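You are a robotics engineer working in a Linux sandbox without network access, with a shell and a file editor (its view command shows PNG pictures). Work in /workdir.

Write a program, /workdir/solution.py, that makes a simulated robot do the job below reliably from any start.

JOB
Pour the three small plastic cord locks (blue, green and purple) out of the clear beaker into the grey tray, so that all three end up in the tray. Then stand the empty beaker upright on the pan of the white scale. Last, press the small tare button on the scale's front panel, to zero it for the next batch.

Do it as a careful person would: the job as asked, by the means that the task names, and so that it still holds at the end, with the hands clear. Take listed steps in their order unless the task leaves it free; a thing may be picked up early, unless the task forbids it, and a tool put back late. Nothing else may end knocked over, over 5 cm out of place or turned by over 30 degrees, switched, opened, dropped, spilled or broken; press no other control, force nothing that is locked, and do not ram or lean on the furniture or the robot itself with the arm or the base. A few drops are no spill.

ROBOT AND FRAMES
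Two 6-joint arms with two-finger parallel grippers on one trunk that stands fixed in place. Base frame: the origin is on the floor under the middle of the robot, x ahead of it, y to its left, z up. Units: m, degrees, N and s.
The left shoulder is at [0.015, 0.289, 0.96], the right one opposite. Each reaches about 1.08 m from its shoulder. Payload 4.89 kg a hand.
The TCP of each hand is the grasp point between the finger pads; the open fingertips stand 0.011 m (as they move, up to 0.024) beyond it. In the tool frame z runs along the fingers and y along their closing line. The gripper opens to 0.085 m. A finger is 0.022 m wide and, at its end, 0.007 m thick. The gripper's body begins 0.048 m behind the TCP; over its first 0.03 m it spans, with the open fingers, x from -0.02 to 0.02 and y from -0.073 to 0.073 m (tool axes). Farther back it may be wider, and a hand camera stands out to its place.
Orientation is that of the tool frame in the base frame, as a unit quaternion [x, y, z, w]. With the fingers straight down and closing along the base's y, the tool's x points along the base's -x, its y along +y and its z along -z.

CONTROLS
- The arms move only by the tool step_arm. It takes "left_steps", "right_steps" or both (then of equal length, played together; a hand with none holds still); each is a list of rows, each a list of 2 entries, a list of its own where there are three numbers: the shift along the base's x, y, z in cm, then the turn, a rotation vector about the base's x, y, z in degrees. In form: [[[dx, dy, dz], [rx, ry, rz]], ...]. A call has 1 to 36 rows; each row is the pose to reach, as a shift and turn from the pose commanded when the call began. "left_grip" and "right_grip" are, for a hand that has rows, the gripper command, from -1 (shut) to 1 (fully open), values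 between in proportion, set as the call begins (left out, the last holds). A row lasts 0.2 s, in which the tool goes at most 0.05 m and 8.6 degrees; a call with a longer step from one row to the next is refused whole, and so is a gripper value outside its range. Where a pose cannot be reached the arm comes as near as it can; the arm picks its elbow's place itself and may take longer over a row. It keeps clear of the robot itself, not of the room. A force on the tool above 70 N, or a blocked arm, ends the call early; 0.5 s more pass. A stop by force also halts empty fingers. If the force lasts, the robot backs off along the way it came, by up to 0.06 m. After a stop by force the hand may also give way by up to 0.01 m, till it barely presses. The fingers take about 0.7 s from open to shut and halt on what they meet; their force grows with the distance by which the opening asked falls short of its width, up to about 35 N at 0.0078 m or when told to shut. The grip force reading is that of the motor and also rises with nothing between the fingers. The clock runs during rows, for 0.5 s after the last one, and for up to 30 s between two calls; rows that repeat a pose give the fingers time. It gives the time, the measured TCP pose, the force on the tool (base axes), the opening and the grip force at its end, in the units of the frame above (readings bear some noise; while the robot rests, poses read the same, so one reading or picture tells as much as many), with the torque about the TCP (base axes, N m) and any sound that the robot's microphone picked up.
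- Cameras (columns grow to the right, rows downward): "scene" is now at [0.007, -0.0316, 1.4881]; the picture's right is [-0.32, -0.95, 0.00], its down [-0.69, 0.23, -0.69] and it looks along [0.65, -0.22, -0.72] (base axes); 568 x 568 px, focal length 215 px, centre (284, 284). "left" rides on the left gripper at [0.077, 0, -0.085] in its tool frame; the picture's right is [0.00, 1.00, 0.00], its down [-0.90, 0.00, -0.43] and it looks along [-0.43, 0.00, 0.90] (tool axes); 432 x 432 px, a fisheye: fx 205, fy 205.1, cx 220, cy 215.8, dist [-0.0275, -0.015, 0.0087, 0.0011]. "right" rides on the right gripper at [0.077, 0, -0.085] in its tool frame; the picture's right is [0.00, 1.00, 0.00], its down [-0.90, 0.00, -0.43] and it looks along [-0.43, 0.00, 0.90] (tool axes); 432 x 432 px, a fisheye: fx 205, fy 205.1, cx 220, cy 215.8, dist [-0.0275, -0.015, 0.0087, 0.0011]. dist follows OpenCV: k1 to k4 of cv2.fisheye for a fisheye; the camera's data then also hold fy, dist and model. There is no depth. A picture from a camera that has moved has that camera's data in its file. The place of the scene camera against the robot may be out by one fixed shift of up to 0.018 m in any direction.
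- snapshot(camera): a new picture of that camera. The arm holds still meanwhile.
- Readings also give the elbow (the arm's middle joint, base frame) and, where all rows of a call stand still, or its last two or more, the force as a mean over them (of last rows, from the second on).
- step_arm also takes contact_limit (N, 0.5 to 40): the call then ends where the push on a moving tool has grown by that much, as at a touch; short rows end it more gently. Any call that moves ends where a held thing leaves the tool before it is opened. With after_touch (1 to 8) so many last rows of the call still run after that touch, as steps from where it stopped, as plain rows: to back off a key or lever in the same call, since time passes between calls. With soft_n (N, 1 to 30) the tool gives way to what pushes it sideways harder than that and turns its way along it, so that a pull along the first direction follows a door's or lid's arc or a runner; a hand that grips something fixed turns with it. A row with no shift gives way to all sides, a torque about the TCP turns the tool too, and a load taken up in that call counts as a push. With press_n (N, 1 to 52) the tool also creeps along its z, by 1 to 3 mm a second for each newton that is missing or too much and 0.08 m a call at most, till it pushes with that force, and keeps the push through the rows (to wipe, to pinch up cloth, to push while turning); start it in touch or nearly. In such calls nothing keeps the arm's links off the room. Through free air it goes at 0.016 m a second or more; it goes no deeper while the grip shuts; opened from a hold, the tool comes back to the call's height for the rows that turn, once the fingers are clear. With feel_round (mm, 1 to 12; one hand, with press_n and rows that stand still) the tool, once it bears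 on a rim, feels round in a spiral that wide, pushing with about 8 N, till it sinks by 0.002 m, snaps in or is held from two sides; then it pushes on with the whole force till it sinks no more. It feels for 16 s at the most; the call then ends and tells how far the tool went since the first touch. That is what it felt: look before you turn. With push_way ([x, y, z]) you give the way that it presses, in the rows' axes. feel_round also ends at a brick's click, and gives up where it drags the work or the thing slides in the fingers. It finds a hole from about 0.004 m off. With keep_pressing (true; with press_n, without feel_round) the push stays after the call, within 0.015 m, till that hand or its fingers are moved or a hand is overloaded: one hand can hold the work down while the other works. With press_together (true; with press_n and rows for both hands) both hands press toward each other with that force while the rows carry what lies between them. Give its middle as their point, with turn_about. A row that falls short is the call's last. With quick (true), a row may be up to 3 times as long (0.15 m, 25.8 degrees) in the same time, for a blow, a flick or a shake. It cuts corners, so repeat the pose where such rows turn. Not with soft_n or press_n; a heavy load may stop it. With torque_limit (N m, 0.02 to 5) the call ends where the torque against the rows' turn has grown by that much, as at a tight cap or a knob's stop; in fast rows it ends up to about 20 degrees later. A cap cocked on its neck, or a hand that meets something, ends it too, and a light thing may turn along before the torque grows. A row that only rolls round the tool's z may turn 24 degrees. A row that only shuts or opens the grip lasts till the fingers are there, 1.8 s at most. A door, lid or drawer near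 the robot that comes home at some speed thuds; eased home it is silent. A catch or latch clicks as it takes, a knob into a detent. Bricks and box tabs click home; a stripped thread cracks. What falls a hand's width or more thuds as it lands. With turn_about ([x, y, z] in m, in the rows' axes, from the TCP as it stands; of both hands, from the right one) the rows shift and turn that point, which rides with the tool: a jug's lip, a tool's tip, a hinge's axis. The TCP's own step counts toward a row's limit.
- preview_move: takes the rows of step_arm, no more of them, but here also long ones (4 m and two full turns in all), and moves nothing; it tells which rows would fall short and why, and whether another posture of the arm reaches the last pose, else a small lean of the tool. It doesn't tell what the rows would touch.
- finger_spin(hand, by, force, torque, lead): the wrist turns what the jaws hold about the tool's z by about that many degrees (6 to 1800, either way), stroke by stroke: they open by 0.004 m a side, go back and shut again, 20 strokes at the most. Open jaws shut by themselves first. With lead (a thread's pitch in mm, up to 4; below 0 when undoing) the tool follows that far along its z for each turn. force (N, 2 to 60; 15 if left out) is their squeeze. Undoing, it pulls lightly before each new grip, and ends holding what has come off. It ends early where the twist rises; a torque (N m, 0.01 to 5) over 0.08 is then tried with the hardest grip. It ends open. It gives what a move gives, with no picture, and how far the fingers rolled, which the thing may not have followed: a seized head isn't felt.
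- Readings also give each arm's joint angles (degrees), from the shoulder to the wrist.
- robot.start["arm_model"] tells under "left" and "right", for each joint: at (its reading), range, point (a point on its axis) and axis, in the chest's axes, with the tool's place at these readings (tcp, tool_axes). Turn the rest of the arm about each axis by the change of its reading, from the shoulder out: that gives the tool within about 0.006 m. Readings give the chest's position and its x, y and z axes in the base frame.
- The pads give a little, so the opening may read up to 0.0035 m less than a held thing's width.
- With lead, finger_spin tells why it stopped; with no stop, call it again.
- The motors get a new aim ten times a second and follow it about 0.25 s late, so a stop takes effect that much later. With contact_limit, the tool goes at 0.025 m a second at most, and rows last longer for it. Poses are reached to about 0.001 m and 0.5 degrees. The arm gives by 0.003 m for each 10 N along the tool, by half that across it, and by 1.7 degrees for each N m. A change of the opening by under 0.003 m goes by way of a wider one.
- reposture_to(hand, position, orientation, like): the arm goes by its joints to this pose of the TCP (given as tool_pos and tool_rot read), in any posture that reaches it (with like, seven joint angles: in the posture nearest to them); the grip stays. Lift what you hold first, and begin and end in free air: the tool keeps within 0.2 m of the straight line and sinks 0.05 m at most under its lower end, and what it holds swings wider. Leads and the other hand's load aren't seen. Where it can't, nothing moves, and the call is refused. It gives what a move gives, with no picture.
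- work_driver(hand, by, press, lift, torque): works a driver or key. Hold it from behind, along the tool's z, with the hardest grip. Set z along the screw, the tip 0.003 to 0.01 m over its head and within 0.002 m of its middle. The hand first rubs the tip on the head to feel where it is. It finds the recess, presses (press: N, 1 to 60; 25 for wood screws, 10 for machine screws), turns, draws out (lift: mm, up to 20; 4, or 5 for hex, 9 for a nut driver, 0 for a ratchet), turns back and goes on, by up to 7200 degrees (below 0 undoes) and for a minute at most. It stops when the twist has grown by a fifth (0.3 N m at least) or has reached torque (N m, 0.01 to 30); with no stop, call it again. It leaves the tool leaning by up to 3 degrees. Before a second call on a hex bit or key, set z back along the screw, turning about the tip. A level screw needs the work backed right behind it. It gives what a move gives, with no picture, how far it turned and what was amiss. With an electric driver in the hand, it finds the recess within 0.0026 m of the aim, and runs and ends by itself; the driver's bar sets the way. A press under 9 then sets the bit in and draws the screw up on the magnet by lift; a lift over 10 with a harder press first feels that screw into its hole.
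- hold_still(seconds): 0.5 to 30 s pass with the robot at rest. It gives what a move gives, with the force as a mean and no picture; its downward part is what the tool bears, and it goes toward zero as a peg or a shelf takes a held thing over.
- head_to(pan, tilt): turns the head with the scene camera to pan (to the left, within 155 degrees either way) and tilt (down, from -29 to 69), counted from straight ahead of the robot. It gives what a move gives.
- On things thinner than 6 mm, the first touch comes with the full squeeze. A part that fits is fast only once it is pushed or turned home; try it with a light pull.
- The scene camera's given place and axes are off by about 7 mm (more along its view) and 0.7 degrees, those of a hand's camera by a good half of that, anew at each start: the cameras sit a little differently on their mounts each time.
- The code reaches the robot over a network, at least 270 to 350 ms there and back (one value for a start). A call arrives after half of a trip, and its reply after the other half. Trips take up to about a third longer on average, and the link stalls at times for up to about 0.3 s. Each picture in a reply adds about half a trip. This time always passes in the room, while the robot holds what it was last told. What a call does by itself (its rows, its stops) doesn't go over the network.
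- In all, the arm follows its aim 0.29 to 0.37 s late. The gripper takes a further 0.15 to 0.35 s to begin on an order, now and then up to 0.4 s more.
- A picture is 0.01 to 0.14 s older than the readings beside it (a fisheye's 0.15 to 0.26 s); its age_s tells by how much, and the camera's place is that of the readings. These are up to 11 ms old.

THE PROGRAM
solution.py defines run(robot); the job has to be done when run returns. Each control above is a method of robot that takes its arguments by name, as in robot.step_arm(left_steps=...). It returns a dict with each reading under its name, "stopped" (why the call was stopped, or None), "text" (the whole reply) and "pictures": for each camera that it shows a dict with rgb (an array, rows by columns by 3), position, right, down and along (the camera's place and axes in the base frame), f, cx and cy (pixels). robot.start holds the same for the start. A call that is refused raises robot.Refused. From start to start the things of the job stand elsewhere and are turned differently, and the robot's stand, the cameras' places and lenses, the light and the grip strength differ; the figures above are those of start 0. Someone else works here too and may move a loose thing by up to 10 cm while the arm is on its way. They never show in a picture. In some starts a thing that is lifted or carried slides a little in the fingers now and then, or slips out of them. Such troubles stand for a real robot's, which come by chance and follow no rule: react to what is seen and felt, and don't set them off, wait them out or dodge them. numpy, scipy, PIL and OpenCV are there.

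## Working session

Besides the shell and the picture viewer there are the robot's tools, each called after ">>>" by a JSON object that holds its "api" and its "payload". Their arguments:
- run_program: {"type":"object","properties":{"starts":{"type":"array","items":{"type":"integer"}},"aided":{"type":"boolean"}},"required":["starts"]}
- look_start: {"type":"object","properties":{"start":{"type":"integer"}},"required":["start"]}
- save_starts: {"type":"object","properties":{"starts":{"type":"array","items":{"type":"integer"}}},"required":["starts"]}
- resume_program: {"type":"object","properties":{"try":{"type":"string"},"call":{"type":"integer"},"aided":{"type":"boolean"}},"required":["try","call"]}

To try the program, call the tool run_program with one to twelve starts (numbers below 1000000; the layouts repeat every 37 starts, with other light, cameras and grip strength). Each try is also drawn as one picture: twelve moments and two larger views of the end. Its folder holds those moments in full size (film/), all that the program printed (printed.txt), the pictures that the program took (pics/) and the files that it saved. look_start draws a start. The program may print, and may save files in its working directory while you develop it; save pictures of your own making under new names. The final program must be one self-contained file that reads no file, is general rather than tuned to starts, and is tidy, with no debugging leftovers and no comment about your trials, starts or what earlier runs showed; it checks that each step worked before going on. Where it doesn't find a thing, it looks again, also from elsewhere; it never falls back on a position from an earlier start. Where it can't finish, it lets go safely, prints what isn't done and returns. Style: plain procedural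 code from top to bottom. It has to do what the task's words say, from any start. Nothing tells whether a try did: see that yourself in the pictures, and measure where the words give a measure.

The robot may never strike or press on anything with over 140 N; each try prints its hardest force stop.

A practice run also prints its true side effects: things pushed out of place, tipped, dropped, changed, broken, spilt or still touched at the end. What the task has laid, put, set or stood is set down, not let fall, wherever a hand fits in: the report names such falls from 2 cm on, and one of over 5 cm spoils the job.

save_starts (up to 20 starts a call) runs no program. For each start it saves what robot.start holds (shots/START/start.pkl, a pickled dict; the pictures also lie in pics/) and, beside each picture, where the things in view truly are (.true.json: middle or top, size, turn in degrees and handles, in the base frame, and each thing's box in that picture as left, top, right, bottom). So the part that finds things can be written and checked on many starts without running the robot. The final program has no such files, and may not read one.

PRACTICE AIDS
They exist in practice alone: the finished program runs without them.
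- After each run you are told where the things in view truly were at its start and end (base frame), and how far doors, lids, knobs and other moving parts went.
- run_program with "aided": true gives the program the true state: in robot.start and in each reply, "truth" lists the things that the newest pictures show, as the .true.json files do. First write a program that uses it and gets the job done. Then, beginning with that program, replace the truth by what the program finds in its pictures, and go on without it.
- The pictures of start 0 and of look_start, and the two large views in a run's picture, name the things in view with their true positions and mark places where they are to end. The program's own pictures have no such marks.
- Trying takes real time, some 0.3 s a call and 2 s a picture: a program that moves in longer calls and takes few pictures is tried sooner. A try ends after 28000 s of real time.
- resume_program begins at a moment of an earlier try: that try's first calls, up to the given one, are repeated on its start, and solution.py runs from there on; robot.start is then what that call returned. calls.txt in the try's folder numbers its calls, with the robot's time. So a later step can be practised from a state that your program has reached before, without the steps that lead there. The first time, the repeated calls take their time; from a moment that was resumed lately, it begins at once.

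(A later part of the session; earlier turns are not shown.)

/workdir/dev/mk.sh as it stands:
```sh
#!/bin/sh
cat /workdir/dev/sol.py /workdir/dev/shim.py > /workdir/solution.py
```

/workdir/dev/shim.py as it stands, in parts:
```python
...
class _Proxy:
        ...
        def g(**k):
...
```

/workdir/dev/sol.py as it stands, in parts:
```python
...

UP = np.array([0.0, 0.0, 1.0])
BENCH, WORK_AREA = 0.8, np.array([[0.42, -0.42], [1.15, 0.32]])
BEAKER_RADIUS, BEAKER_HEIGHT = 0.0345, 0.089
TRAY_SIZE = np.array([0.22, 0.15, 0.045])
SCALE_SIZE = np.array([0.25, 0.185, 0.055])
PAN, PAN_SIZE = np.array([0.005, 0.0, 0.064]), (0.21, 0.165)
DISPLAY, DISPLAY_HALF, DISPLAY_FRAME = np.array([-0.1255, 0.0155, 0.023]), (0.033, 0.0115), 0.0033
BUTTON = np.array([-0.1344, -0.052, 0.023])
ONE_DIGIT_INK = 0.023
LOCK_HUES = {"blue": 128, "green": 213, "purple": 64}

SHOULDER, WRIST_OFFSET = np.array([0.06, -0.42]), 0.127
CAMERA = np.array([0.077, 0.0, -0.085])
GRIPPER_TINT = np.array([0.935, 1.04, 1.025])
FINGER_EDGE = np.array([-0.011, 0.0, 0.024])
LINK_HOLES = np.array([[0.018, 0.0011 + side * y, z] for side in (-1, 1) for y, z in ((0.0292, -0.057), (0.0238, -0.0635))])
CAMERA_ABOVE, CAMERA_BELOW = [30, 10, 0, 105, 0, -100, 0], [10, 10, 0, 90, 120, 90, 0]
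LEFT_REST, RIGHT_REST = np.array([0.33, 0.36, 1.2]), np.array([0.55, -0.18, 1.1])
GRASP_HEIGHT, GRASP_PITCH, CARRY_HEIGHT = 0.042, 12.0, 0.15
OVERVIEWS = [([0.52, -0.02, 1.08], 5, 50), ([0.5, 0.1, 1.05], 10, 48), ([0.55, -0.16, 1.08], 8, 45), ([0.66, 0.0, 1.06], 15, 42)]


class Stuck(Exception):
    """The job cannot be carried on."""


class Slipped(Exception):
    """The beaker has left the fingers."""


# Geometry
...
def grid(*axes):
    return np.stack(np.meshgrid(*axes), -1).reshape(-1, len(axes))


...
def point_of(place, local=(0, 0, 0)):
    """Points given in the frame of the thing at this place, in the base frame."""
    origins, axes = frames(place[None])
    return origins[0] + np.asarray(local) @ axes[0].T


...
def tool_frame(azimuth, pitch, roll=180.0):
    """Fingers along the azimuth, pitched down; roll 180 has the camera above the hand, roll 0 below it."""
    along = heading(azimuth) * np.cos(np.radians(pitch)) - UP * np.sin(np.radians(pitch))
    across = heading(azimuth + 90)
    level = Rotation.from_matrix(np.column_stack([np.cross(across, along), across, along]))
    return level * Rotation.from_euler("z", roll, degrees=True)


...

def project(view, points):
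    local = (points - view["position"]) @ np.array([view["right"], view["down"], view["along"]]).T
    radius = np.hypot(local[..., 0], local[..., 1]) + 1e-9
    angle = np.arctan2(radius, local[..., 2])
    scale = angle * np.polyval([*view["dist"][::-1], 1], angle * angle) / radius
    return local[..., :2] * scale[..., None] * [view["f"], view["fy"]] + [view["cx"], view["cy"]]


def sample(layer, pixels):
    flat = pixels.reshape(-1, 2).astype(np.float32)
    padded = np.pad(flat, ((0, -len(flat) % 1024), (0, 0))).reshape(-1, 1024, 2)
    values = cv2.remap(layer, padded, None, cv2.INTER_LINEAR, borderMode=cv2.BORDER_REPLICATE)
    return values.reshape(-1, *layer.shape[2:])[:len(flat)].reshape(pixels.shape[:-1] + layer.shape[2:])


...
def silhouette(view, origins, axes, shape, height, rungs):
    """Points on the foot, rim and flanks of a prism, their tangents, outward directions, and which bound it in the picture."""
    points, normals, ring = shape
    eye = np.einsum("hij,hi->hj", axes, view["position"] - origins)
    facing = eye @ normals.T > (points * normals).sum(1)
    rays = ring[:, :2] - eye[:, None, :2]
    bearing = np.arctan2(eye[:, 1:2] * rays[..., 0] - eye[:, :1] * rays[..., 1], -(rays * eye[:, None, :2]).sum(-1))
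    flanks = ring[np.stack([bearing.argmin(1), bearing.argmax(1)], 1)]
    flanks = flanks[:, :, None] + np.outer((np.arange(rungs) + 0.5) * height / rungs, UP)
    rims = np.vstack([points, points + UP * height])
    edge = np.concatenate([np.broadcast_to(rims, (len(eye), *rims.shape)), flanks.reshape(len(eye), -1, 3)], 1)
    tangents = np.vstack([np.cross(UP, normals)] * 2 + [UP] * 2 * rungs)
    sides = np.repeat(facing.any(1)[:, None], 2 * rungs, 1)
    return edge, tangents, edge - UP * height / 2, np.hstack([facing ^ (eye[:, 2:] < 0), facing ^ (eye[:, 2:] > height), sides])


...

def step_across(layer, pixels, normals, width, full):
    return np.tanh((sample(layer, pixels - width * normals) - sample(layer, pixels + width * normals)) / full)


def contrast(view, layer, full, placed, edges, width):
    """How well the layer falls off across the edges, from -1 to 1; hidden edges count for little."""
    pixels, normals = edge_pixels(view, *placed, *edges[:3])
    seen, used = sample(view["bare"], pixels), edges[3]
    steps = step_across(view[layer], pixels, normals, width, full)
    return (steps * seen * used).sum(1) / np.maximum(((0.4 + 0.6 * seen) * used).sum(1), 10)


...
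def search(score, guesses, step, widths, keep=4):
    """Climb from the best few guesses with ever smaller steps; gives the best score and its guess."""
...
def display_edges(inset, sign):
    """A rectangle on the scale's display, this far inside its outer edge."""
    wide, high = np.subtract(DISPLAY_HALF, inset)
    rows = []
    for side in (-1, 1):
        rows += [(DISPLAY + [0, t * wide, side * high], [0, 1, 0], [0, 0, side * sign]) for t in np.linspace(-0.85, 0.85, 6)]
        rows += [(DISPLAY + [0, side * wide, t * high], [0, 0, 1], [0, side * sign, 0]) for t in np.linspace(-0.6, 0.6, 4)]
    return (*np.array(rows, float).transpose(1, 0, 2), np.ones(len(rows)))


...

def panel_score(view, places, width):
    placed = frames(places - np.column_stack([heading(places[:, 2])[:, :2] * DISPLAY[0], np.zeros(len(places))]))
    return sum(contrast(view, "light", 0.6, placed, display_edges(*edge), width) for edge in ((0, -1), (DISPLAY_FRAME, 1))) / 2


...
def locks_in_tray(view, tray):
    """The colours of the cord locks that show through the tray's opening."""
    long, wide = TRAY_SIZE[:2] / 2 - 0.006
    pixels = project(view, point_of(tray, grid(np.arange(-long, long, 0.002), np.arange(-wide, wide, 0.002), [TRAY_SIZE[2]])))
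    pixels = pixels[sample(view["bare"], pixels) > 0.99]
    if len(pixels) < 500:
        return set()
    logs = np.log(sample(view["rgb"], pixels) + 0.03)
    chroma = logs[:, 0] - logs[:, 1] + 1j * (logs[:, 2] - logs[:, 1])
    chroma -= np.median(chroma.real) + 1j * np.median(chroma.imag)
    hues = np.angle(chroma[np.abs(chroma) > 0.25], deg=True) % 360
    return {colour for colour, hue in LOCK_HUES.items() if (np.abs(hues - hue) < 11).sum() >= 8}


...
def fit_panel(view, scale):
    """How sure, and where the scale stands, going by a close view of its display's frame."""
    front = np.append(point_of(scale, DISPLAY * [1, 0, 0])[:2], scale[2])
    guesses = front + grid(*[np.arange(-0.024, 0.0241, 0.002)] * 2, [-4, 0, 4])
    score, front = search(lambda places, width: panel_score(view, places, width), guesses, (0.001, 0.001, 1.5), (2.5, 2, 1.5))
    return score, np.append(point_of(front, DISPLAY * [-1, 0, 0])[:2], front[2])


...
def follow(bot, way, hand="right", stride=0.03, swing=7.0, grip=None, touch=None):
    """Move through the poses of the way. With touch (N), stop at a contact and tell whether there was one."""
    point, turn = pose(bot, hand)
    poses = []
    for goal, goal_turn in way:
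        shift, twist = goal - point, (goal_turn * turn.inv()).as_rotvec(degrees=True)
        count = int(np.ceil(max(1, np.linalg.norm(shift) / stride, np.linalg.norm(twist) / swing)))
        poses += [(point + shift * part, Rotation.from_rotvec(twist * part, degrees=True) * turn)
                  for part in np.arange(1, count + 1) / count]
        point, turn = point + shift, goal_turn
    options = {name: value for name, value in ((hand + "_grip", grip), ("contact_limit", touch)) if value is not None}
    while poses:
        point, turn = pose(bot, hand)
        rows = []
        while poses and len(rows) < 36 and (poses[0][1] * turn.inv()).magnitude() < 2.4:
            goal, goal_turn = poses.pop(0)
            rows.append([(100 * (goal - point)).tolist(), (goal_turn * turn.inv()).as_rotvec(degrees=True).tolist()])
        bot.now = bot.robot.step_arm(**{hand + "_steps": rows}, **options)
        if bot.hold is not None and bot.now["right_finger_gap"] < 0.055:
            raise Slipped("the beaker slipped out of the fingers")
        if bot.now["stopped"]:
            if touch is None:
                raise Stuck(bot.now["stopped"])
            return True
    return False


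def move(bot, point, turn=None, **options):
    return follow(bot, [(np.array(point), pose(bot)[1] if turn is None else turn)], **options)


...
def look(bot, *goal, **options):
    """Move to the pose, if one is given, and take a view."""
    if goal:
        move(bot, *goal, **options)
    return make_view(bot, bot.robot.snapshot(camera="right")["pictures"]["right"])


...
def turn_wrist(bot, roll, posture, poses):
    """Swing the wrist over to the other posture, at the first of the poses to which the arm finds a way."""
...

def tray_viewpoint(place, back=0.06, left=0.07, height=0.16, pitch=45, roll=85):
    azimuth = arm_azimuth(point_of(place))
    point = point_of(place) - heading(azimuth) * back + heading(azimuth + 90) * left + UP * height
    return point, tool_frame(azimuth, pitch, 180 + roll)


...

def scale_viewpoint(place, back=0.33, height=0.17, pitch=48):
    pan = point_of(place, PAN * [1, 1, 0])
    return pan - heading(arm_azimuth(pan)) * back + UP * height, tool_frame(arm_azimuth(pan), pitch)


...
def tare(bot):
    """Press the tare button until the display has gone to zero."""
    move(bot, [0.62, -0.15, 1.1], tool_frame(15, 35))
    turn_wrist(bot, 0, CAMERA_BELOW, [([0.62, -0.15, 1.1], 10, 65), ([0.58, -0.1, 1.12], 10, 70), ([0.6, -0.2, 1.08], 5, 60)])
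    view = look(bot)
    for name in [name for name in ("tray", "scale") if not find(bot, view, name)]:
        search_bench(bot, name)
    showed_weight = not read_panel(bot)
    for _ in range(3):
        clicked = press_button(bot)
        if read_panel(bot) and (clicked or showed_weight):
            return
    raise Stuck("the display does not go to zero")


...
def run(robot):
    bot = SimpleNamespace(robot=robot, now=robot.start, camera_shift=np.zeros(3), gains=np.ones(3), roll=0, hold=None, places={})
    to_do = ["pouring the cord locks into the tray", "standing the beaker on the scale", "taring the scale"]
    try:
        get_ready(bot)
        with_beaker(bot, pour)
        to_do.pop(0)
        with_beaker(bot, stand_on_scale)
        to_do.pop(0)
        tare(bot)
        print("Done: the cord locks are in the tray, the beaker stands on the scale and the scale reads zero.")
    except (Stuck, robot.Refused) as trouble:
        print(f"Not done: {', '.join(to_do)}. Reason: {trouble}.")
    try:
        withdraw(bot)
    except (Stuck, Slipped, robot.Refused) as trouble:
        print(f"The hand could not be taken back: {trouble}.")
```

```bash
cd /workdir && python - <<'E'
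p='dev/sol.py'; s=open(p).read()
def rep(a,b):
    global s
    assert s.count(a)==1,a
    s=s.replace(a,b)
a=s.index('UP = np.array'); b=s.index('class Stuck')
s=s[:a]+'''UP = np.array([0.0, 0.0, 1.0])

# The bench, and the sizes of the things; the scale's parts are given in its own frame.
BENCH, WORK_AREA = 0.8, np.array([[0.42, -0.42], [1.15, 0.32]])
BEAKER_RADIUS, BEAKER_HEIGHT = 0.0345, 0.089
TRAY_SIZE = np.array([0.22, 0.15, 0.045])
SCALE_SIZE = np.array([0.25, 0.185, 0.055])
PAN, PAN_SIZE = np.array([0.005, 0.0, 0.064]), (0.21, 0.165)
DISPLAY, DISPLAY_HALF, DISPLAY_FRAME = np.array([-0.1255, 0.0155, 0.023]), (0.033, 0.0115), 0.0033
BUTTON = np.array([-0.1344, -0.052, 0.023])
ONE_DIGIT_INK = 0.023
LOCK_HUES = {"blue": 128, "green": 213, "purple": 64}

# The right arm, and the parts of its hand in the tool frame.
SHOULDER, WRIST_OFFSET = np.array([0.06, -0.42]), 0.127
CAMERA = np.array([0.077, 0.0, -0.085])
FINGER_EDGE = np.array([-0.011, 0.0, 0.024])
LINK_HOLES = np.array([[0.018, 0.0011 + side * y, z] for side in (-1, 1) for y, z in ((0.0292, -0.057), (0.0238, -0.0635))])
GRIPPER_TINT = np.array([0.935, 1.04, 1.025])

# Postures as joint angles, and poses in free air as (position, azimuth, pitch).
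CAMERA_ABOVE, CAMERA_BELOW = [30, 10, 0, 105, 0, -100, 0], [10, 10, 0, 90, 120, 90, 0]
OVERVIEWS = [([0.52, -0.02, 1.08], 5, 50), ([0.5, 0.1, 1.05], 10, 48),
             ([0.55, -0.16, 1.08], 8, 45), ([0.66, 0.0, 1.06], 15, 42)]
FINGERS_DOWN = [([0.62, -0.15, 1.1], 10, 65), ([0.58, -0.1, 1.12], 10, 70), ([0.6, -0.2, 1.08], 5, 60)]
LEFT_REST, RIGHT_REST = np.array([0.33, 0.36, 1.2]), np.array([0.55, -0.18, 1.1])
GRASP_HEIGHT, GRASP_PITCH, CARRY_HEIGHT = 0.042, 12.0, 0.15


'''+s[b:]
rep('''    move(bot, [0.62, -0.15, 1.1], tool_frame(15, 35))
    turn_wrist(bot, 0, CAMERA_BELOW, [([0.62, -0.15, 1.1], 10, 65), ([0.58, -0.1, 1.12], 10, 70), ([0.6, -0.2, 1.08], 5, 60)])
''','''    move(bot, FINGERS_DOWN[0][0], tool_frame(15, 35))
    turn_wrist(bot, 0, CAMERA_BELOW, FINGERS_DOWN)
''')
rep('''    """Points on the foot, rim and flanks of a prism, their tangents, outward directions, and which bound it in the picture."""''',
'''    """Points on a prism's foot, rim and flanks, their tangents and outward directions, and which of them outline it."""''')
rep('''    return edge, tangents, edge - UP * height / 2, np.hstack([facing ^ (eye[:, 2:] < 0), facing ^ (eye[:, 2:] > height), sides])
''','''    outline = np.hstack([facing ^ (eye[:, 2:] < 0), facing ^ (eye[:, 2:] > height), sides])
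    return edge, tangents, edge - UP * height / 2, outline
''')
rep('''        rows += [(DISPLAY + [0, t * wide, side * high], [0, 1, 0], [0, 0, side * sign]) for t in np.linspace(-0.85, 0.85, 6)]
        rows += [(DISPLAY + [0, side * wide, t * high], [0, 0, 1], [0, side * sign, 0]) for t in np.linspace(-0.6, 0.6, 4)]
''','''        for part in np.linspace(-0.85, 0.85, 6):
            rows.append((DISPLAY + [0, part * wide, side * high], [0, 1, 0], [0, 0, side * sign]))
        for part in np.linspace(-0.6, 0.6, 4):
            rows.append((DISPLAY + [0, side * wide, part * high], [0, 0, 1], [0, side * sign, 0]))
''')
rep('''    return sum(contrast(view, "light", 0.6, placed, display_edges(*edge), width) for edge in ((0, -1), (DISPLAY_FRAME, 1))) / 2
''','''    outer = contrast(view, "light", 0.6, placed, display_edges(0, -1), width)
    inner = contrast(view, "light", 0.6, placed, display_edges(DISPLAY_FRAME, 1), width)
    return (outer + inner) / 2
''')
rep('''    pixels = project(view, point_of(tray, grid(np.arange(-long, long, 0.002), np.arange(-wide, wide, 0.002), [TRAY_SIZE[2]])))
''','''    opening = grid(np.arange(-long, long, 0.002), np.arange(-wide, wide, 0.002), [TRAY_SIZE[2]])
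    pixels = project(view, point_of(tray, opening))
''')
rep('''    score, front = search(lambda places, width: panel_score(view, places, width), guesses, (0.001, 0.001, 1.5), (2.5, 2, 1.5))
''','''    score, front = search(lambda places, width: panel_score(view, places, width), guesses,
                          (0.001, 0.001, 1.5), (2.5, 2, 1.5))
''')
rep('''    bot = SimpleNamespace(robot=robot, now=robot.start, camera_shift=np.zeros(3), gains=np.ones(3), roll=0, hold=None, places={})
''','''    bot = SimpleNamespace(robot=robot, now=robot.start, camera_shift=np.zeros(3), gains=np.ones(3),
                          roll=0, hold=None, places={})
''')
rep('''def project(view, points):
''','''def project(view, points):
    """The pixels at which points of the base frame show in the fisheye picture."""
''')
rep('''def sample(layer, pixels):
''','''def sample(layer, pixels):
    """The layer's values at these pixels, interpolated."""
''')
rep('''def step_across(layer, pixels, normals, width, full):
''','''def step_across(layer, pixels, normals, width, full):
    """How much the layer falls along the normals; a fall of more than full counts hardly more."""
''')
rep('''def panel_score(view, places, width):
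''','''def panel_score(view, places, width):
    """How well the display's dark frame fits, with the middle of the scale's front at these places."""
''')
rep('''roll=85):
''','''roll=85):
    """A pose beside the tray, with the beaker rolled toward it but not yet pouring."""
''')
rep('''pitch=48):
''','''pitch=48):
    """A pose on the way to the pan."""
''')
open(p,'w').write(s)
E
cp dev/sol.py solution.py; python -c "
import ast,sys
src=open('solution.py').read(); t=ast.parse(src)
names={n.id for n in ast.walk(t) if isinstance(n,ast.Name) and isinstance(n.ctx,ast.Load)}
print('unused',[n.name for n in t.body if isinstance(n,(ast.FunctionDef,ast.ClassDef)) and n.name not in names],[x.id for n in t.body if isinstance(n,ast.Assign) for x in ast.walk(n.targets[0]) if isinstance(x,ast.Name) and x.id not in names])
print(len(src.splitlines()))"; OMP_NUM_THREADS=1 python dev/t22.py 'runs/016_*' none
```

```text
unused ['run'] []
768
== none
  cam                            n12 min 0.75 (016_start201) med 1.26
```

>>> {"api": "run_program", "payload": {"starts": [1001,1002,1003,1004,1005,1006,1007,1008,1009,1010,1011,1012], "aided": false}}

```text
start 1001: the program ran to its end; ended at 96 s after 48 calls; force stops 0; side effects: none; picture: runs/018_start1001/film.png
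truly, at the start (base frame, m): beaker middle [0.63, 0.199, 0.845], turned -90.0 degrees; sample tray middle [0.629, -0.028, 0.823], turned 172.0 degrees; cord lock middle [0.612, 0.2, 0.809], turned -92.0 degrees; cord lock middle [0.63, 0.2, 0.809], turned -90.0 degrees; cord lock middle [0.648, 0.2, 0.809], turned -88.0 degrees; parts scale pan top [0.959, -0.002, 0.864], turned -82.0 degrees; computer power button middle [0.558, 0.368, 0.923], slid to -0.0 (shut 0.0, open 0.003); computer middle [0.788, 0.41, 1.012], turned -90.0 degrees
truly, at the end (base frame, m): beaker middle [0.937, -0.01, 0.909], turned -90.0 degrees; sample tray middle [0.629, -0.028, 0.823], turned 172.0 degrees; cord lock middle [0.612, -0.072, 0.81], turned 93.0 degrees; cord lock middle [0.589, -0.027, 0.813], turned 109.0 degrees; cord lock middle [0.647, -0.043, 0.81], turned -25.0 degrees; parts scale pan top [0.959, -0.002, 0.864], turned -82.0 degrees; computer power button middle [0.558, 0.368, 0.923], slid to -0.0 (shut 0.0, open 0.003); log sheet middle [0.78, -0.3, 0.8]
truly, parts that move: computer power button slides from 0 (shut) to 3 (open) mm: -0 at the start, -0 to -0 on the way, -0 at the end; parts scale tare button slides from 0 (shut) to 3 (open) mm: -0 at the start, -0 to 2.6 on the way, -0 at the end; computer bench fourth door turns from 0 (shut) to 100 (open) degrees: 0 at the start, 0 to 0 on the way, 0 at the end
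Done: the cord locks are in the tray, the beaker stands on the scale and the scale reads zero.

start 1002: the program ran to its end; ended at 96 s after 48 calls; force stops 0; side effects: none; picture: runs/018_start1002/film.png
truly, at the start (base frame, m): beaker middle [0.68, 0.099, 0.845], turned -90.0 degrees; sample tray middle [0.707, -0.161, 0.822], turned -81.0 degrees; cord lock middle [0.662, 0.1, 0.809], turned -92.0 degrees; cord lock middle [0.68, 0.1, 0.809], turned -90.0 degrees; cord lock middle [0.698, 0.1, 0.809], turned -88.0 degrees; parts scale pan top [1.009, -0.102, 0.864], turned -82.0 degrees; computer power button middle [0.608, 0.268, 0.923], slid to -0.0 (shut 0.0, open 0.003)
truly, at the end (base frame, m): beaker middle [0.983, -0.105, 0.909], turned -97.0 degrees; sample tray middle [0.707, -0.161, 0.822], turned -81.0 degrees; cord lock middle [0.693, -0.213, 0.812], turned 39.0 degrees; cord lock middle [0.708, -0.174, 0.809], turned 61.0 degrees; parts scale pan top [1.009, -0.102, 0.864], turned -82.0 degrees; computer power button middle [0.608, 0.268, 0.923], slid to -0.0 (shut 0.0, open 0.003)
truly, parts that move: computer power button slides from 0 (shut) to 3 (open) mm: -0 at the start, -0 to -0 on the way, -0 at the end; parts scale tare button slides from 0 (shut) to 3 (open) mm: -0 at the start, -0 to 2.7 on the way, -0 at the end; computer bench fourth door turns from 0 (shut) to 100 (open) degrees: 0 at the start, 0 to 0 on the way, 0 at the end
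Done: the cord locks are in the tray, the beaker stands on the scale and the scale reads zero.

start 1003: the program ran to its end; ended at 96 s after 48 calls; force stops 0; side effects: none; picture: runs/018_start1003/film.png
truly, at the start (base frame, m): beaker middle [0.68, 0.199, 0.845], turned -90.0 degrees; sample tray middle [0.686, -0.059, 0.823], turned -106.0 degrees; cord lock middle [0.662, 0.2, 0.809], turned -92.0 degrees; parts scale pan top [1.009, -0.002, 0.864], turned -82.0 degrees; computer power button middle [0.608, 0.368, 0.923], slid to -0.0 (shut 0.0, open 0.003)
truly, at the end (base frame, m): beaker middle [0.992, -0.012, 0.909], turned -93.0 degrees; sample tray middle [0.686, -0.059, 0.823], turned -106.0 degrees; cord lock middle [0.681, -0.132, 0.81], turned 46.0 degrees; cord lock middle [0.698, -0.082, 0.81], turned 29.0 degrees; cord lock middle [0.655, -0.09, 0.81], turned -72.0 degrees; parts scale pan top [1.009, -0.002, 0.864], turned -82.0 degrees; computer power button middle [0.608, 0.368, 0.923], slid to -0.0 (shut 0.0, open 0.003); log sheet middle [0.83, -0.3, 0.8]
truly, parts that move: computer power button slides from 0 (shut) to 3 (open) mm: -0 at the start, -0 to -0 on the way, -0 at the end; parts scale tare button slides from 0 (shut) to 3 (open) mm: -0 at the start, -0 to 2.3 on the way, -0 at the end; computer bench fourth door turns from 0 (shut) to 100 (open) degrees: 0 at the start, 0 to 0 on the way, 0 at the end
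Done: the cord locks are in the tray, the beaker stands on the scale and the scale reads zero.

start 1004: the program ran to its end; ended at 148 s after 82 calls; force stops 0; side effects: none; picture: runs/018_start1004/film.png
truly, at the start (base frame, m): beaker middle [0.68, 0.149, 0.845], turned -90.0 degrees; sample tray middle [0.681, -0.128, 0.823], turned -11.0 degrees; cord lock middle [0.662, 0.15, 0.809], turned -92.0 degrees; cord lock middle [0.68, 0.15, 0.809], turned -90.0 degrees; cord lock middle [0.698, 0.15, 0.809], turned -88.0 degrees; parts scale pan top [1.009, -0.052, 0.864], turned -82.0 degrees; computer power button middle [0.608, 0.318, 0.923], slid to -0.0 (shut 0.0, open 0.003); computer middle [0.838, 0.36, 1.012], turned -90.0 degrees
truly, at the end (base frame, m): beaker middle [0.985, -0.061, 0.909], turned -95.0 degrees; sample tray middle [0.681, -0.128, 0.823], turned -11.0 degrees; cord lock middle [0.641, -0.16, 0.81], turned 86.0 degrees; cord lock middle [0.677, -0.183, 0.813], turned -81.0 degrees; cord lock middle [0.663, -0.164, 0.81], turned -115.0 degrees; parts scale pan top [1.009, -0.052, 0.864], turned -82.0 degrees; computer power button middle [0.608, 0.318, 0.923], slid to -0.0 (shut 0.0, open 0.003); log sheet middle [0.83, -0.35, 0.8]
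truly, parts that move: computer power button slides from 0 (shut) to 3 (open) mm: -0 at the start, -0 to -0 on the way, -0 at the end; parts scale tare button slides from 0 (shut) to 3 (open) mm: -0 at the start, -0 to 2.6 on the way, -0 at the end; computer bench fourth door turns from 0 (shut) to 100 (open) degrees: 0 at the start, 0 to 0 on the way, 0 at the end
Done: the cord locks are in the tray, the beaker stands on the scale and the scale reads zero.

start 1005: the program ran to its end; ended at 169 s after 98 calls; force stops 0; side effects: none; picture: runs/018_start1005/film.png
truly, at the start (base frame, m): beaker middle [0.58, 0.199, 0.845], turned -90.0 degrees; sample tray middle [0.616, -0.046, 0.822], turned 171.0 degrees; cord lock middle [0.562, 0.2, 0.809], turned -92.0 degrees; cord lock middle [0.58, 0.2, 0.809], turned -90.0 degrees; cord lock middle [0.598, 0.2, 0.809], turned -88.0 degrees; parts scale pan top [0.909, -0.002, 0.864], turned -82.0 degrees; computer power button middle [0.508, 0.368, 0.923], slid to -0.0 (shut 0.0, open 0.003); computer middle [0.738, 0.41, 1.012], turned -90.0 degrees; log sheet middle [0.73, -0.3, 0.8]
truly, at the end (base frame, m): beaker middle [0.884, -0.014, 0.909], turned -95.0 degrees; sample tray middle [0.616, -0.046, 0.822], turned 171.0 degrees; cord lock middle [0.583, -0.096, 0.812], turned -5.0 degrees; cord lock middle [0.634, -0.095, 0.809], turned -30.0 degrees; cord lock middle [0.612, -0.087, 0.812], turned -98.0 degrees; parts scale pan top [0.909, -0.002, 0.864], turned -82.0 degrees; computer power button middle [0.508, 0.368, 0.923], slid to -0.0 (shut 0.0, open 0.003); log sheet middle [0.73, -0.3, 0.8]; computer middle [0.738, 0.41, 1.012], turned -90.0 degrees
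truly, parts that move: computer power button slides from 0 (shut) to 3 (open) mm: -0 at the start, -0 to -0 on the way, -0 at the end; parts scale tare button slides from 0 (shut) to 3 (open) mm: -0 at the start, -0 to 2.7 on the way, -0 at the end; computer bench fourth door turns from 0 (shut) to 100 (open) degrees: 0 at the start, 0 to 0 on the way, 0 at the end
Done: the cord locks are in the tray, the beaker stands on the scale and the scale reads zero.

start 1006: the program ran to its end; ended at 93 s after 48 calls; force stops 0; side effects: none; picture: runs/018_start1006/film.png
truly, at the start (base frame, m): beaker middle [0.68, 0.149, 0.845], turned -90.0 degrees; sample tray middle [0.674, -0.083, 0.823], turned 21.0 degrees; cord lock middle [0.662, 0.15, 0.809], turned -92.0 degrees; cord lock middle [0.68, 0.15, 0.809], turned -90.0 degrees; cord lock middle [0.698, 0.15, 0.809], turned -88.0 degrees; parts scale pan top [1.009, -0.052, 0.864], turned -82.0 degrees; computer power button middle [0.608, 0.318, 0.923], slid to -0.0 (shut 0.0, open 0.003); computer middle [0.838, 0.36, 1.012], turned -90.0 degrees
truly, at the end (base frame, m): beaker middle [0.99, -0.059, 0.909], turned -94.0 degrees; sample tray middle [0.674, -0.083, 0.823], turned 21.0 degrees; cord lock middle [0.653, -0.146, 0.81], turned -62.0 degrees; cord lock middle [0.674, -0.141, 0.813], turned -49.0 degrees; cord lock middle [0.632, -0.115, 0.81], turned -117.0 degrees; parts scale pan top [1.009, -0.052, 0.864], turned -82.0 degrees; computer power button middle [0.608, 0.318, 0.923], slid to -0.0 (shut 0.0, open 0.003); log sheet middle [0.83, -0.35, 0.8]
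truly, parts that move: computer power button slides from 0 (shut) to 3 (open) mm: -0 at the start, -0 to -0 on the way, -0 at the end; parts scale tare button slides from 0 (shut) to 3 (open) mm: -0 at the start, -0 to 2.7 on the way, -0 at the end; computer bench fourth door turns from 0 (shut) to 100 (open) degrees: 0 at the start, 0 to 0 on the way, 0 at the end
Done: the cord locks are in the tray, the beaker stands on the scale and the scale reads zero.

start 1007: the program ran to its end; ended at 96 s after 48 calls; force stops 0; side effects: none; picture: runs/018_start1007/film.png
truly, at the start (base frame, m): beaker middle [0.58, 0.149, 0.845], turned -90.0 degrees; sample tray middle [0.629, -0.109, 0.822], turned -2.0 degrees; cord lock middle [0.562, 0.15, 0.809], turned -92.0 degrees; cord lock middle [0.58, 0.15, 0.809], turned -90.0 degrees; cord lock middle [0.598, 0.15, 0.809], turned -88.0 degrees; parts scale pan top [0.909, -0.052, 0.864], turned -82.0 degrees; computer power button middle [0.508, 0.318, 0.923], slid to -0.0 (shut 0.0, open 0.003); computer middle [0.738, 0.36, 1.012], turned -90.0 degrees; log sheet middle [0.73, -0.35, 0.8]
truly, at the end (base frame, m): beaker middle [0.895, -0.058, 0.909], turned -89.0 degrees; sample tray middle [0.629, -0.109, 0.822], turned -2.0 degrees; cord lock middle [0.604, -0.171, 0.812], turned 174.0 degrees; cord lock middle [0.6, -0.151, 0.818], turned -105.0 degrees; cord lock middle [0.625, -0.116, 0.809], turned 110.0 degrees; parts scale pan top [0.909, -0.052, 0.864], turned -82.0 degrees; computer power button middle [0.508, 0.318, 0.923], slid to -0.0 (shut 0.0, open 0.003); log sheet middle [0.73, -0.35, 0.8]; pull tester up button middle [0.564, 0.647, 0.954], slid to -0.0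 (shut 0.0, open 0.003); computer middle [0.738, 0.36, 1.012], turned -90.0 degrees
truly, parts that move: computer power button slides from 0 (shut) to 3 (open) mm: -0 at the start, -0 to -0 on the way, -0 at the end; pull tester up button slides from 0 (shut) to 3 (open) mm: -0 at the start, -0 to -0 on the way, -0 at the end; parts scale tare button slides from 0 (shut) to 3 (open) mm: -0 at the start, -0 to 2.7 on the way, -0 at the end; computer bench fourth door turns from 0 (shut) to 100 (open) degrees: 0 at the start, 0 to 0 on the way, 0 at the end
Done: the cord locks are in the tray, the beaker stands on the scale and the scale reads zero.

start 1008: the program ran to its end; ended at 93 s after 48 calls; force stops 0; side effects: none; picture: runs/018_start1008/film.png
truly, at the start (base frame, m): beaker middle [0.63, 0.099, 0.845], turned -90.0 degrees; sample tray middle [0.635, -0.123, 0.823], turned -14.0 degrees; cord lock middle [0.612, 0.1, 0.809], turned -92.0 degrees; cord lock middle [0.63, 0.1, 0.809], turned -90.0 degrees; cord lock middle [0.648, 0.1, 0.809], turned -88.0 degrees; parts scale pan top [0.959, -0.102, 0.864], turned -82.0 degrees; computer power button middle [0.558, 0.268, 0.923], slid to -0.0 (shut 0.0, open 0.003); computer middle [0.788, 0.31, 1.012], turned -90.0 degrees
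truly, at the end (base frame, m): beaker middle [0.939, -0.104, 0.909], turned -91.0 degrees; sample tray middle [0.635, -0.123, 0.823], turned -14.0 degrees; cord lock middle [0.62, -0.177, 0.813], turned -80.0 degrees; cord lock middle [0.606, -0.143, 0.81], turned -88.0 degrees; cord lock middle [0.632, -0.131, 0.81], turned 16.0 degrees; parts scale pan top [0.959, -0.102, 0.864], turned -82.0 degrees; computer power button middle [0.558, 0.268, 0.923], slid to -0.0 (shut 0.0, open 0.003); log sheet middle [0.78, -0.4, 0.8]; pull tester up button middle [0.614, 0.597, 0.954], slid to -0.0 (shut 0.0, open 0.003)
truly, parts that move: computer power button slides from 0 (shut) to 3 (open) mm: -0 at the start, -0 to -0 on the way, -0 at the end; pull tester up button slides from 0 (shut) to 3 (open) mm: -0 at the start, -0 to -0 on the way, -0 at the end; parts scale tare button slides from 0 (shut) to 3 (open) mm: -0 at the start, -0 to 2.6 on the way, -0 at the end; computer bench fourth door turns from 0 (shut) to 100 (open) degrees: 0 at the start, 0 to 0 on the way, 0 at the end; pull tester stop button slides from 0 (shut) to 3 (open) mm: -0 at the start, -0 to -0 on the way, -0 at the end
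Done: the cord locks are in the tray, the beaker stands on the scale and the scale reads zero.

start 1009: the program ran to its end; ended at 95 s after 48 calls; force stops 0; side effects: none; picture: runs/018_start1009/film.png
truly, at the start (base frame, m): beaker middle [0.63, 0.149, 0.845], turned -90.0 degrees; sample tray middle [0.668, -0.1, 0.822], turned -97.0 degrees; cord lock middle [0.612, 0.15, 0.809], turned -92.0 degrees; cord lock middle [0.63, 0.15, 0.809], turned -90.0 degrees; cord lock middle [0.648, 0.15, 0.809], turned -88.0 degrees; parts scale pan top [0.959, -0.052, 0.864], turned -82.0 degrees; computer power button middle [0.558, 0.318, 0.923], slid to -0.0 (shut 0.0, open 0.003); log sheet middle [0.78, -0.35, 0.8]; computer middle [0.788, 0.36, 1.012], turned -90.0 degrees
truly, at the end (base frame, m): beaker middle [0.944, -0.058, 0.909], turned -88.0 degrees; sample tray middle [0.668, -0.1, 0.822], turned -97.0 degrees; cord lock middle [0.603, -0.179, 0.809], turned -83.0 degrees; cord lock middle [0.638, -0.149, 0.809], turned 121.0 degrees; cord lock middle [0.655, -0.089, 0.812], turned 115.0 degrees; parts scale pan top [0.959, -0.052, 0.864], turned -82.0 degrees; computer power button middle [0.558, 0.318, 0.923], slid to -0.0 (shut 0.0, open 0.003); log sheet middle [0.78, -0.35, 0.8]
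truly, parts that move: computer power button slides from 0 (shut) to 3 (open) mm: -0 at the start, -0 to -0 on the way, -0 at the end; parts scale tare button slides from 0 (shut) to 3 (open) mm: -0 at the start, -0 to 2.7 on the way, -0 at the end; computer bench fourth door turns from 0 (shut) to 100 (open) degrees: 0 at the start, 0 to 0 on the way, 0 at the end
Done: the cord locks are in the tray, the beaker stands on the scale and the scale reads zero.

start 1010: the program ran to its end; ended at 93 s after 48 calls; force stops 0; side effects: none; picture: runs/018_start1010/film.png
truly, at the start (base frame, m): beaker middle [0.58, 0.149, 0.845], turned -90.0 degrees; sample tray middle [0.604, -0.082, 0.823], turned -130.0 degrees; cord lock middle [0.562, 0.15, 0.809], turned -92.0 degrees; cord lock middle [0.58, 0.15, 0.809], turned -90.0 degrees; cord lock middle [0.598, 0.15, 0.809], turned -88.0 degrees; parts scale pan top [0.909, -0.052, 0.864], turned -82.0 degrees; computer power button middle [0.508, 0.318, 0.923], slid to -0.0 (shut 0.0, open 0.003); computer middle [0.738, 0.36, 1.012], turned -90.0 degrees
truly, at the end (base frame, m): beaker middle [0.889, -0.059, 0.909], turned -90.0 degrees; sample tray middle [0.604, -0.082, 0.823], turned -130.0 degrees; cord lock middle [0.569, -0.139, 0.81], turned -22.0 degrees; cord lock middle [0.594, -0.125, 0.81], turned -33.0 degrees; cord lock middle [0.632, -0.084, 0.81], turned -15.0 degrees; parts scale pan top [0.909, -0.052, 0.864], turned -82.0 degrees; computer power button middle [0.508, 0.318, 0.923], slid to -0.0 (shut 0.0, open 0.003); log sheet middle [0.73, -0.35, 0.8]; computer middle [0.738, 0.36, 1.012], turned -90.0 degrees; pull tester up button middle [0.564, 0.647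, 0.954], slid to -0.0 (shut 0.0, open 0.003)
truly, parts that move: computer power button slides from 0 (shut) to 3 (open) mm: -0 at the start, -0 to -0 on the way, -0 at the end; pull tester up button slides from 0 (shut) to 3 (open) mm: -0 at the start, -0 to -0 on the way, -0 at the end; parts scale tare button slides from 0 (shut) to 3 (open) mm: -0 at the start, -0 to 2.6 on the way, -0 at the end; computer bench fourth door turns from 0 (shut) to 100 (open) degrees: 0 at the start, 0 to 0 on the way, 0 at the end
Done: the cord locks are in the tray, the beaker stands on the scale and the scale reads zero.

start 1011: the program ran to its end; ended at 96 s after 48 calls; force stops 0; side effects: none; picture: runs/018_start1011/film.png
truly, at the start (base frame, m): beaker middle [0.58, 0.149, 0.845], turned -90.0 degrees; sample tray middle [0.609, -0.091, 0.822], turned 108.0 degrees; cord lock middle [0.562, 0.15, 0.809], turned -92.0 degrees; cord lock middle [0.58, 0.15, 0.809], turned -90.0 degrees; cord lock middle [0.598, 0.15, 0.809], turned -88.0 degrees; parts scale pan top [0.909, -0.052, 0.864], turned -82.0 degrees; computer power button middle [0.508, 0.318, 0.923], slid to -0.0 (shut 0.0, open 0.003); computer middle [0.738, 0.36, 1.012], turned -90.0 degrees; log sheet middle [0.73, -0.35, 0.8]
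truly, at the end (base frame, m): beaker middle [0.889, -0.061, 0.909], turned -87.0 degrees; sample tray middle [0.609, -0.091, 0.822], turned 108.0 degrees; cord lock middle [0.565, -0.129, 0.812], turned -129.0 degrees; cord lock middle [0.593, -0.126, 0.809], turned -27.0 degrees; cord lock middle [0.609, -0.092, 0.812], turned 48.0 degrees; parts scale pan top [0.909, -0.052, 0.864], turned -82.0 degrees; computer power button middle [0.508, 0.318, 0.923], slid to -0.0 (shut 0.0, open 0.003); log sheet middle [0.73, -0.35, 0.8]; pull tester up button middle [0.564, 0.647, 0.954], slid to -0.0 (shut 0.0, open 0.003); computer middle [0.738, 0.36, 1.012], turned -90.0 degrees
truly, parts that move: computer power button slides from 0 (shut) to 3 (open) mm: -0 at the start, -0 to -0 on the way, -0 at the end; pull tester up button slides from 0 (shut) to 3 (open) mm: -0 at the start, -0 to -0 on the way, -0 at the end; parts scale tare button slides from 0 (shut) to 3 (open) mm: -0 at the start, -0 to 2.5 on the way, -0 at the end; computer bench fourth door turns from 0 (shut) to 100 (open) degrees: 0 at the start, 0 to 0 on the way, 0 at the end
Done: the cord locks are in the tray, the beaker stands on the scale and the scale reads zero.

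start 1012: the program ran to its end; ended at 91 s after 48 calls; force stops 0; side effects: none; picture: runs/018_start1012/film.png
truly, at the start (base frame, m): beaker middle [0.68, 0.149, 0.845], turned -90.0 degrees; sample tray middle [0.698, -0.088, 0.823], turned -22.0 degrees; cord lock middle [0.662, 0.15, 0.809], turned -92.0 degrees; cord lock middle [0.68, 0.15, 0.809], turned -90.0 degrees; cord lock middle [0.698, 0.15, 0.809], turned -88.0 degrees; parts scale pan top [1.009, -0.052, 0.864], turned -82.0 degrees; computer power button middle [0.608, 0.318, 0.923], slid to -0.0 (shut 0.0, open 0.003); computer middle [0.838, 0.36, 1.012], turned -90.0 degrees
truly, at the end (base frame, m): beaker middle [0.986, -0.06, 0.909], turned -89.0 degrees; sample tray middle [0.698, -0.088, 0.823], turned -22.0 degrees; cord lock middle [0.651, -0.136, 0.813], turned -30.0 degrees; cord lock middle [0.656, -0.124, 0.813], turned 141.0 degrees; cord lock middle [0.685, -0.118, 0.813], turned -66.0 degrees; parts scale pan top [1.009, -0.052, 0.864], turned -82.0 degrees; computer power button middle [0.608, 0.318, 0.923], slid to -0.0 (shut 0.0, open 0.003); log sheet middle [0.83, -0.35, 0.8]
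truly, parts that move: computer power button slides from 0 (shut) to 3 (open) mm: -0 at the start, -0 to -0 on the way, -0 at the end; parts scale tare button slides from 0 (shut) to 3 (open) mm: -0 at the start, -0 to 2.7 on the way, -0 at the end; computer bench fourth door turns from 0 (shut) to 100 (open) degrees: 0 at the start, 0 to 0 on the way, 0 at the end
Done: the cord locks are in the tray, the beaker stands on the scale and the scale reads zero.
```

```bash
cd /workdir && ls runs/018_start1004/pics | head -8; cat > dev/pics.py <<'E'
import sys,glob,cv2,numpy as np
ims=[]; n=int(sys.argv[1])
for spec in sys.argv[2:]:
    d,sel=spec.split('@'); F=[f for f in sorted(glob.glob(f'/workdir/runs/{d}/pics/*_right.png')) if not f.split('/')[-1].startswith('000')]
    idx=list(range(len(F))); idx=eval(f'idx[{sel}]') if ':' in sel else [idx[int(i)] for i in sel.split(',')]
    for i in idx:
        im=cv2.resize(cv2.imread(F[i]),(n,n),interpolation=cv2.INTER_AREA); cv2.putText(im,f"{d.split('start')[1]}:{i}",(3,14),0,0.5,(0,255,255),1); ims.append(im)
cols=min(len(ims),1950//n)
while len(ims)%cols: ims.append(ims[0]*0)
cv2.imwrite('/workdir/pics/g.png',np.vstack([np.hstack(ims[i:i+cols]) for i in range(0,len(ims),cols)]))
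E
python dev/pics.py 240 018_start1004@0:17 018_start1005@0:21 018_start1002@7,12
```

```text
000_left.json
000_left.png
000_right.json
000_right.png
000_scene.json
000_scene.png
005_right.json
005_right.png
```

View /workdir/pics/g.png

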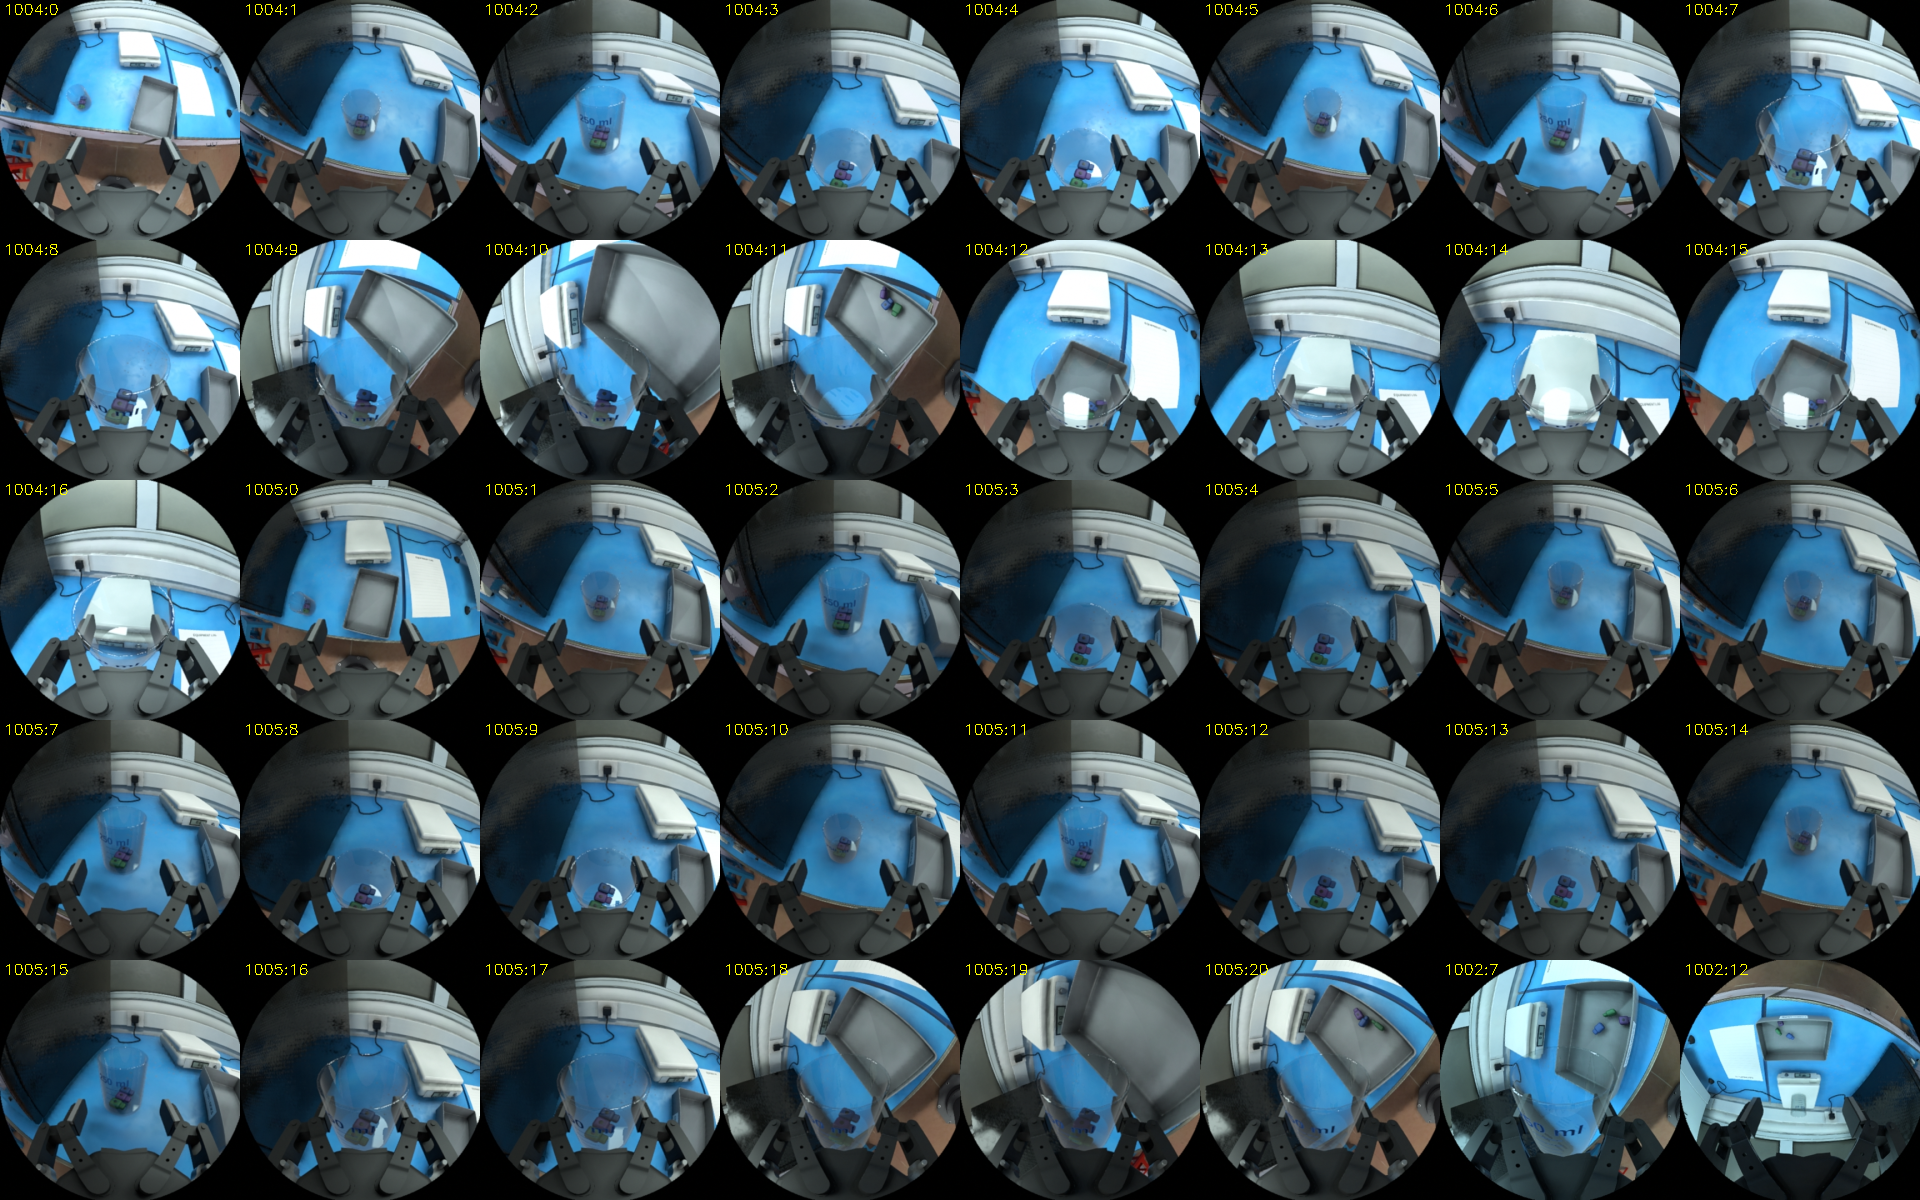

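```bash
cd /workdir && sed -n 42,72p runs/018_start1004/calls.txt | tr '\n' ';' | sed -e 's/step_arm/m/g; s/snapshot/PIC/g'; python dev/pics.py 480 018_start1004@14,17,18,19
```

```text
42 76.8 s PIC;43 78.5 s m;44 78.9 s PIC;45 81.0 s m;46 83.2 s m;47 84.4 s m;48 87.5 s m;49 87.8 s PIC;50 90.2 s m;51 90.5 s PIC;52 92.4 s m;53 92.7 s PIC;54 94.6 s m;55 97.2 s m;56 98.4 s m;57 101.5 s m;58 101.8 s PIC;59 104.2 s m;60 104.5 s PIC;61 106.3 s m;62 106.7 s PIC;63 109.0 s m;64 113.0 s m;65 114.3 s m;66 115.9 s m;67 118.0 s m;68 119.6 s m;69 119.9 s PIC;70 123.3 s m;71 128.1 s reposture_to;72 128.4 s PIC;
```

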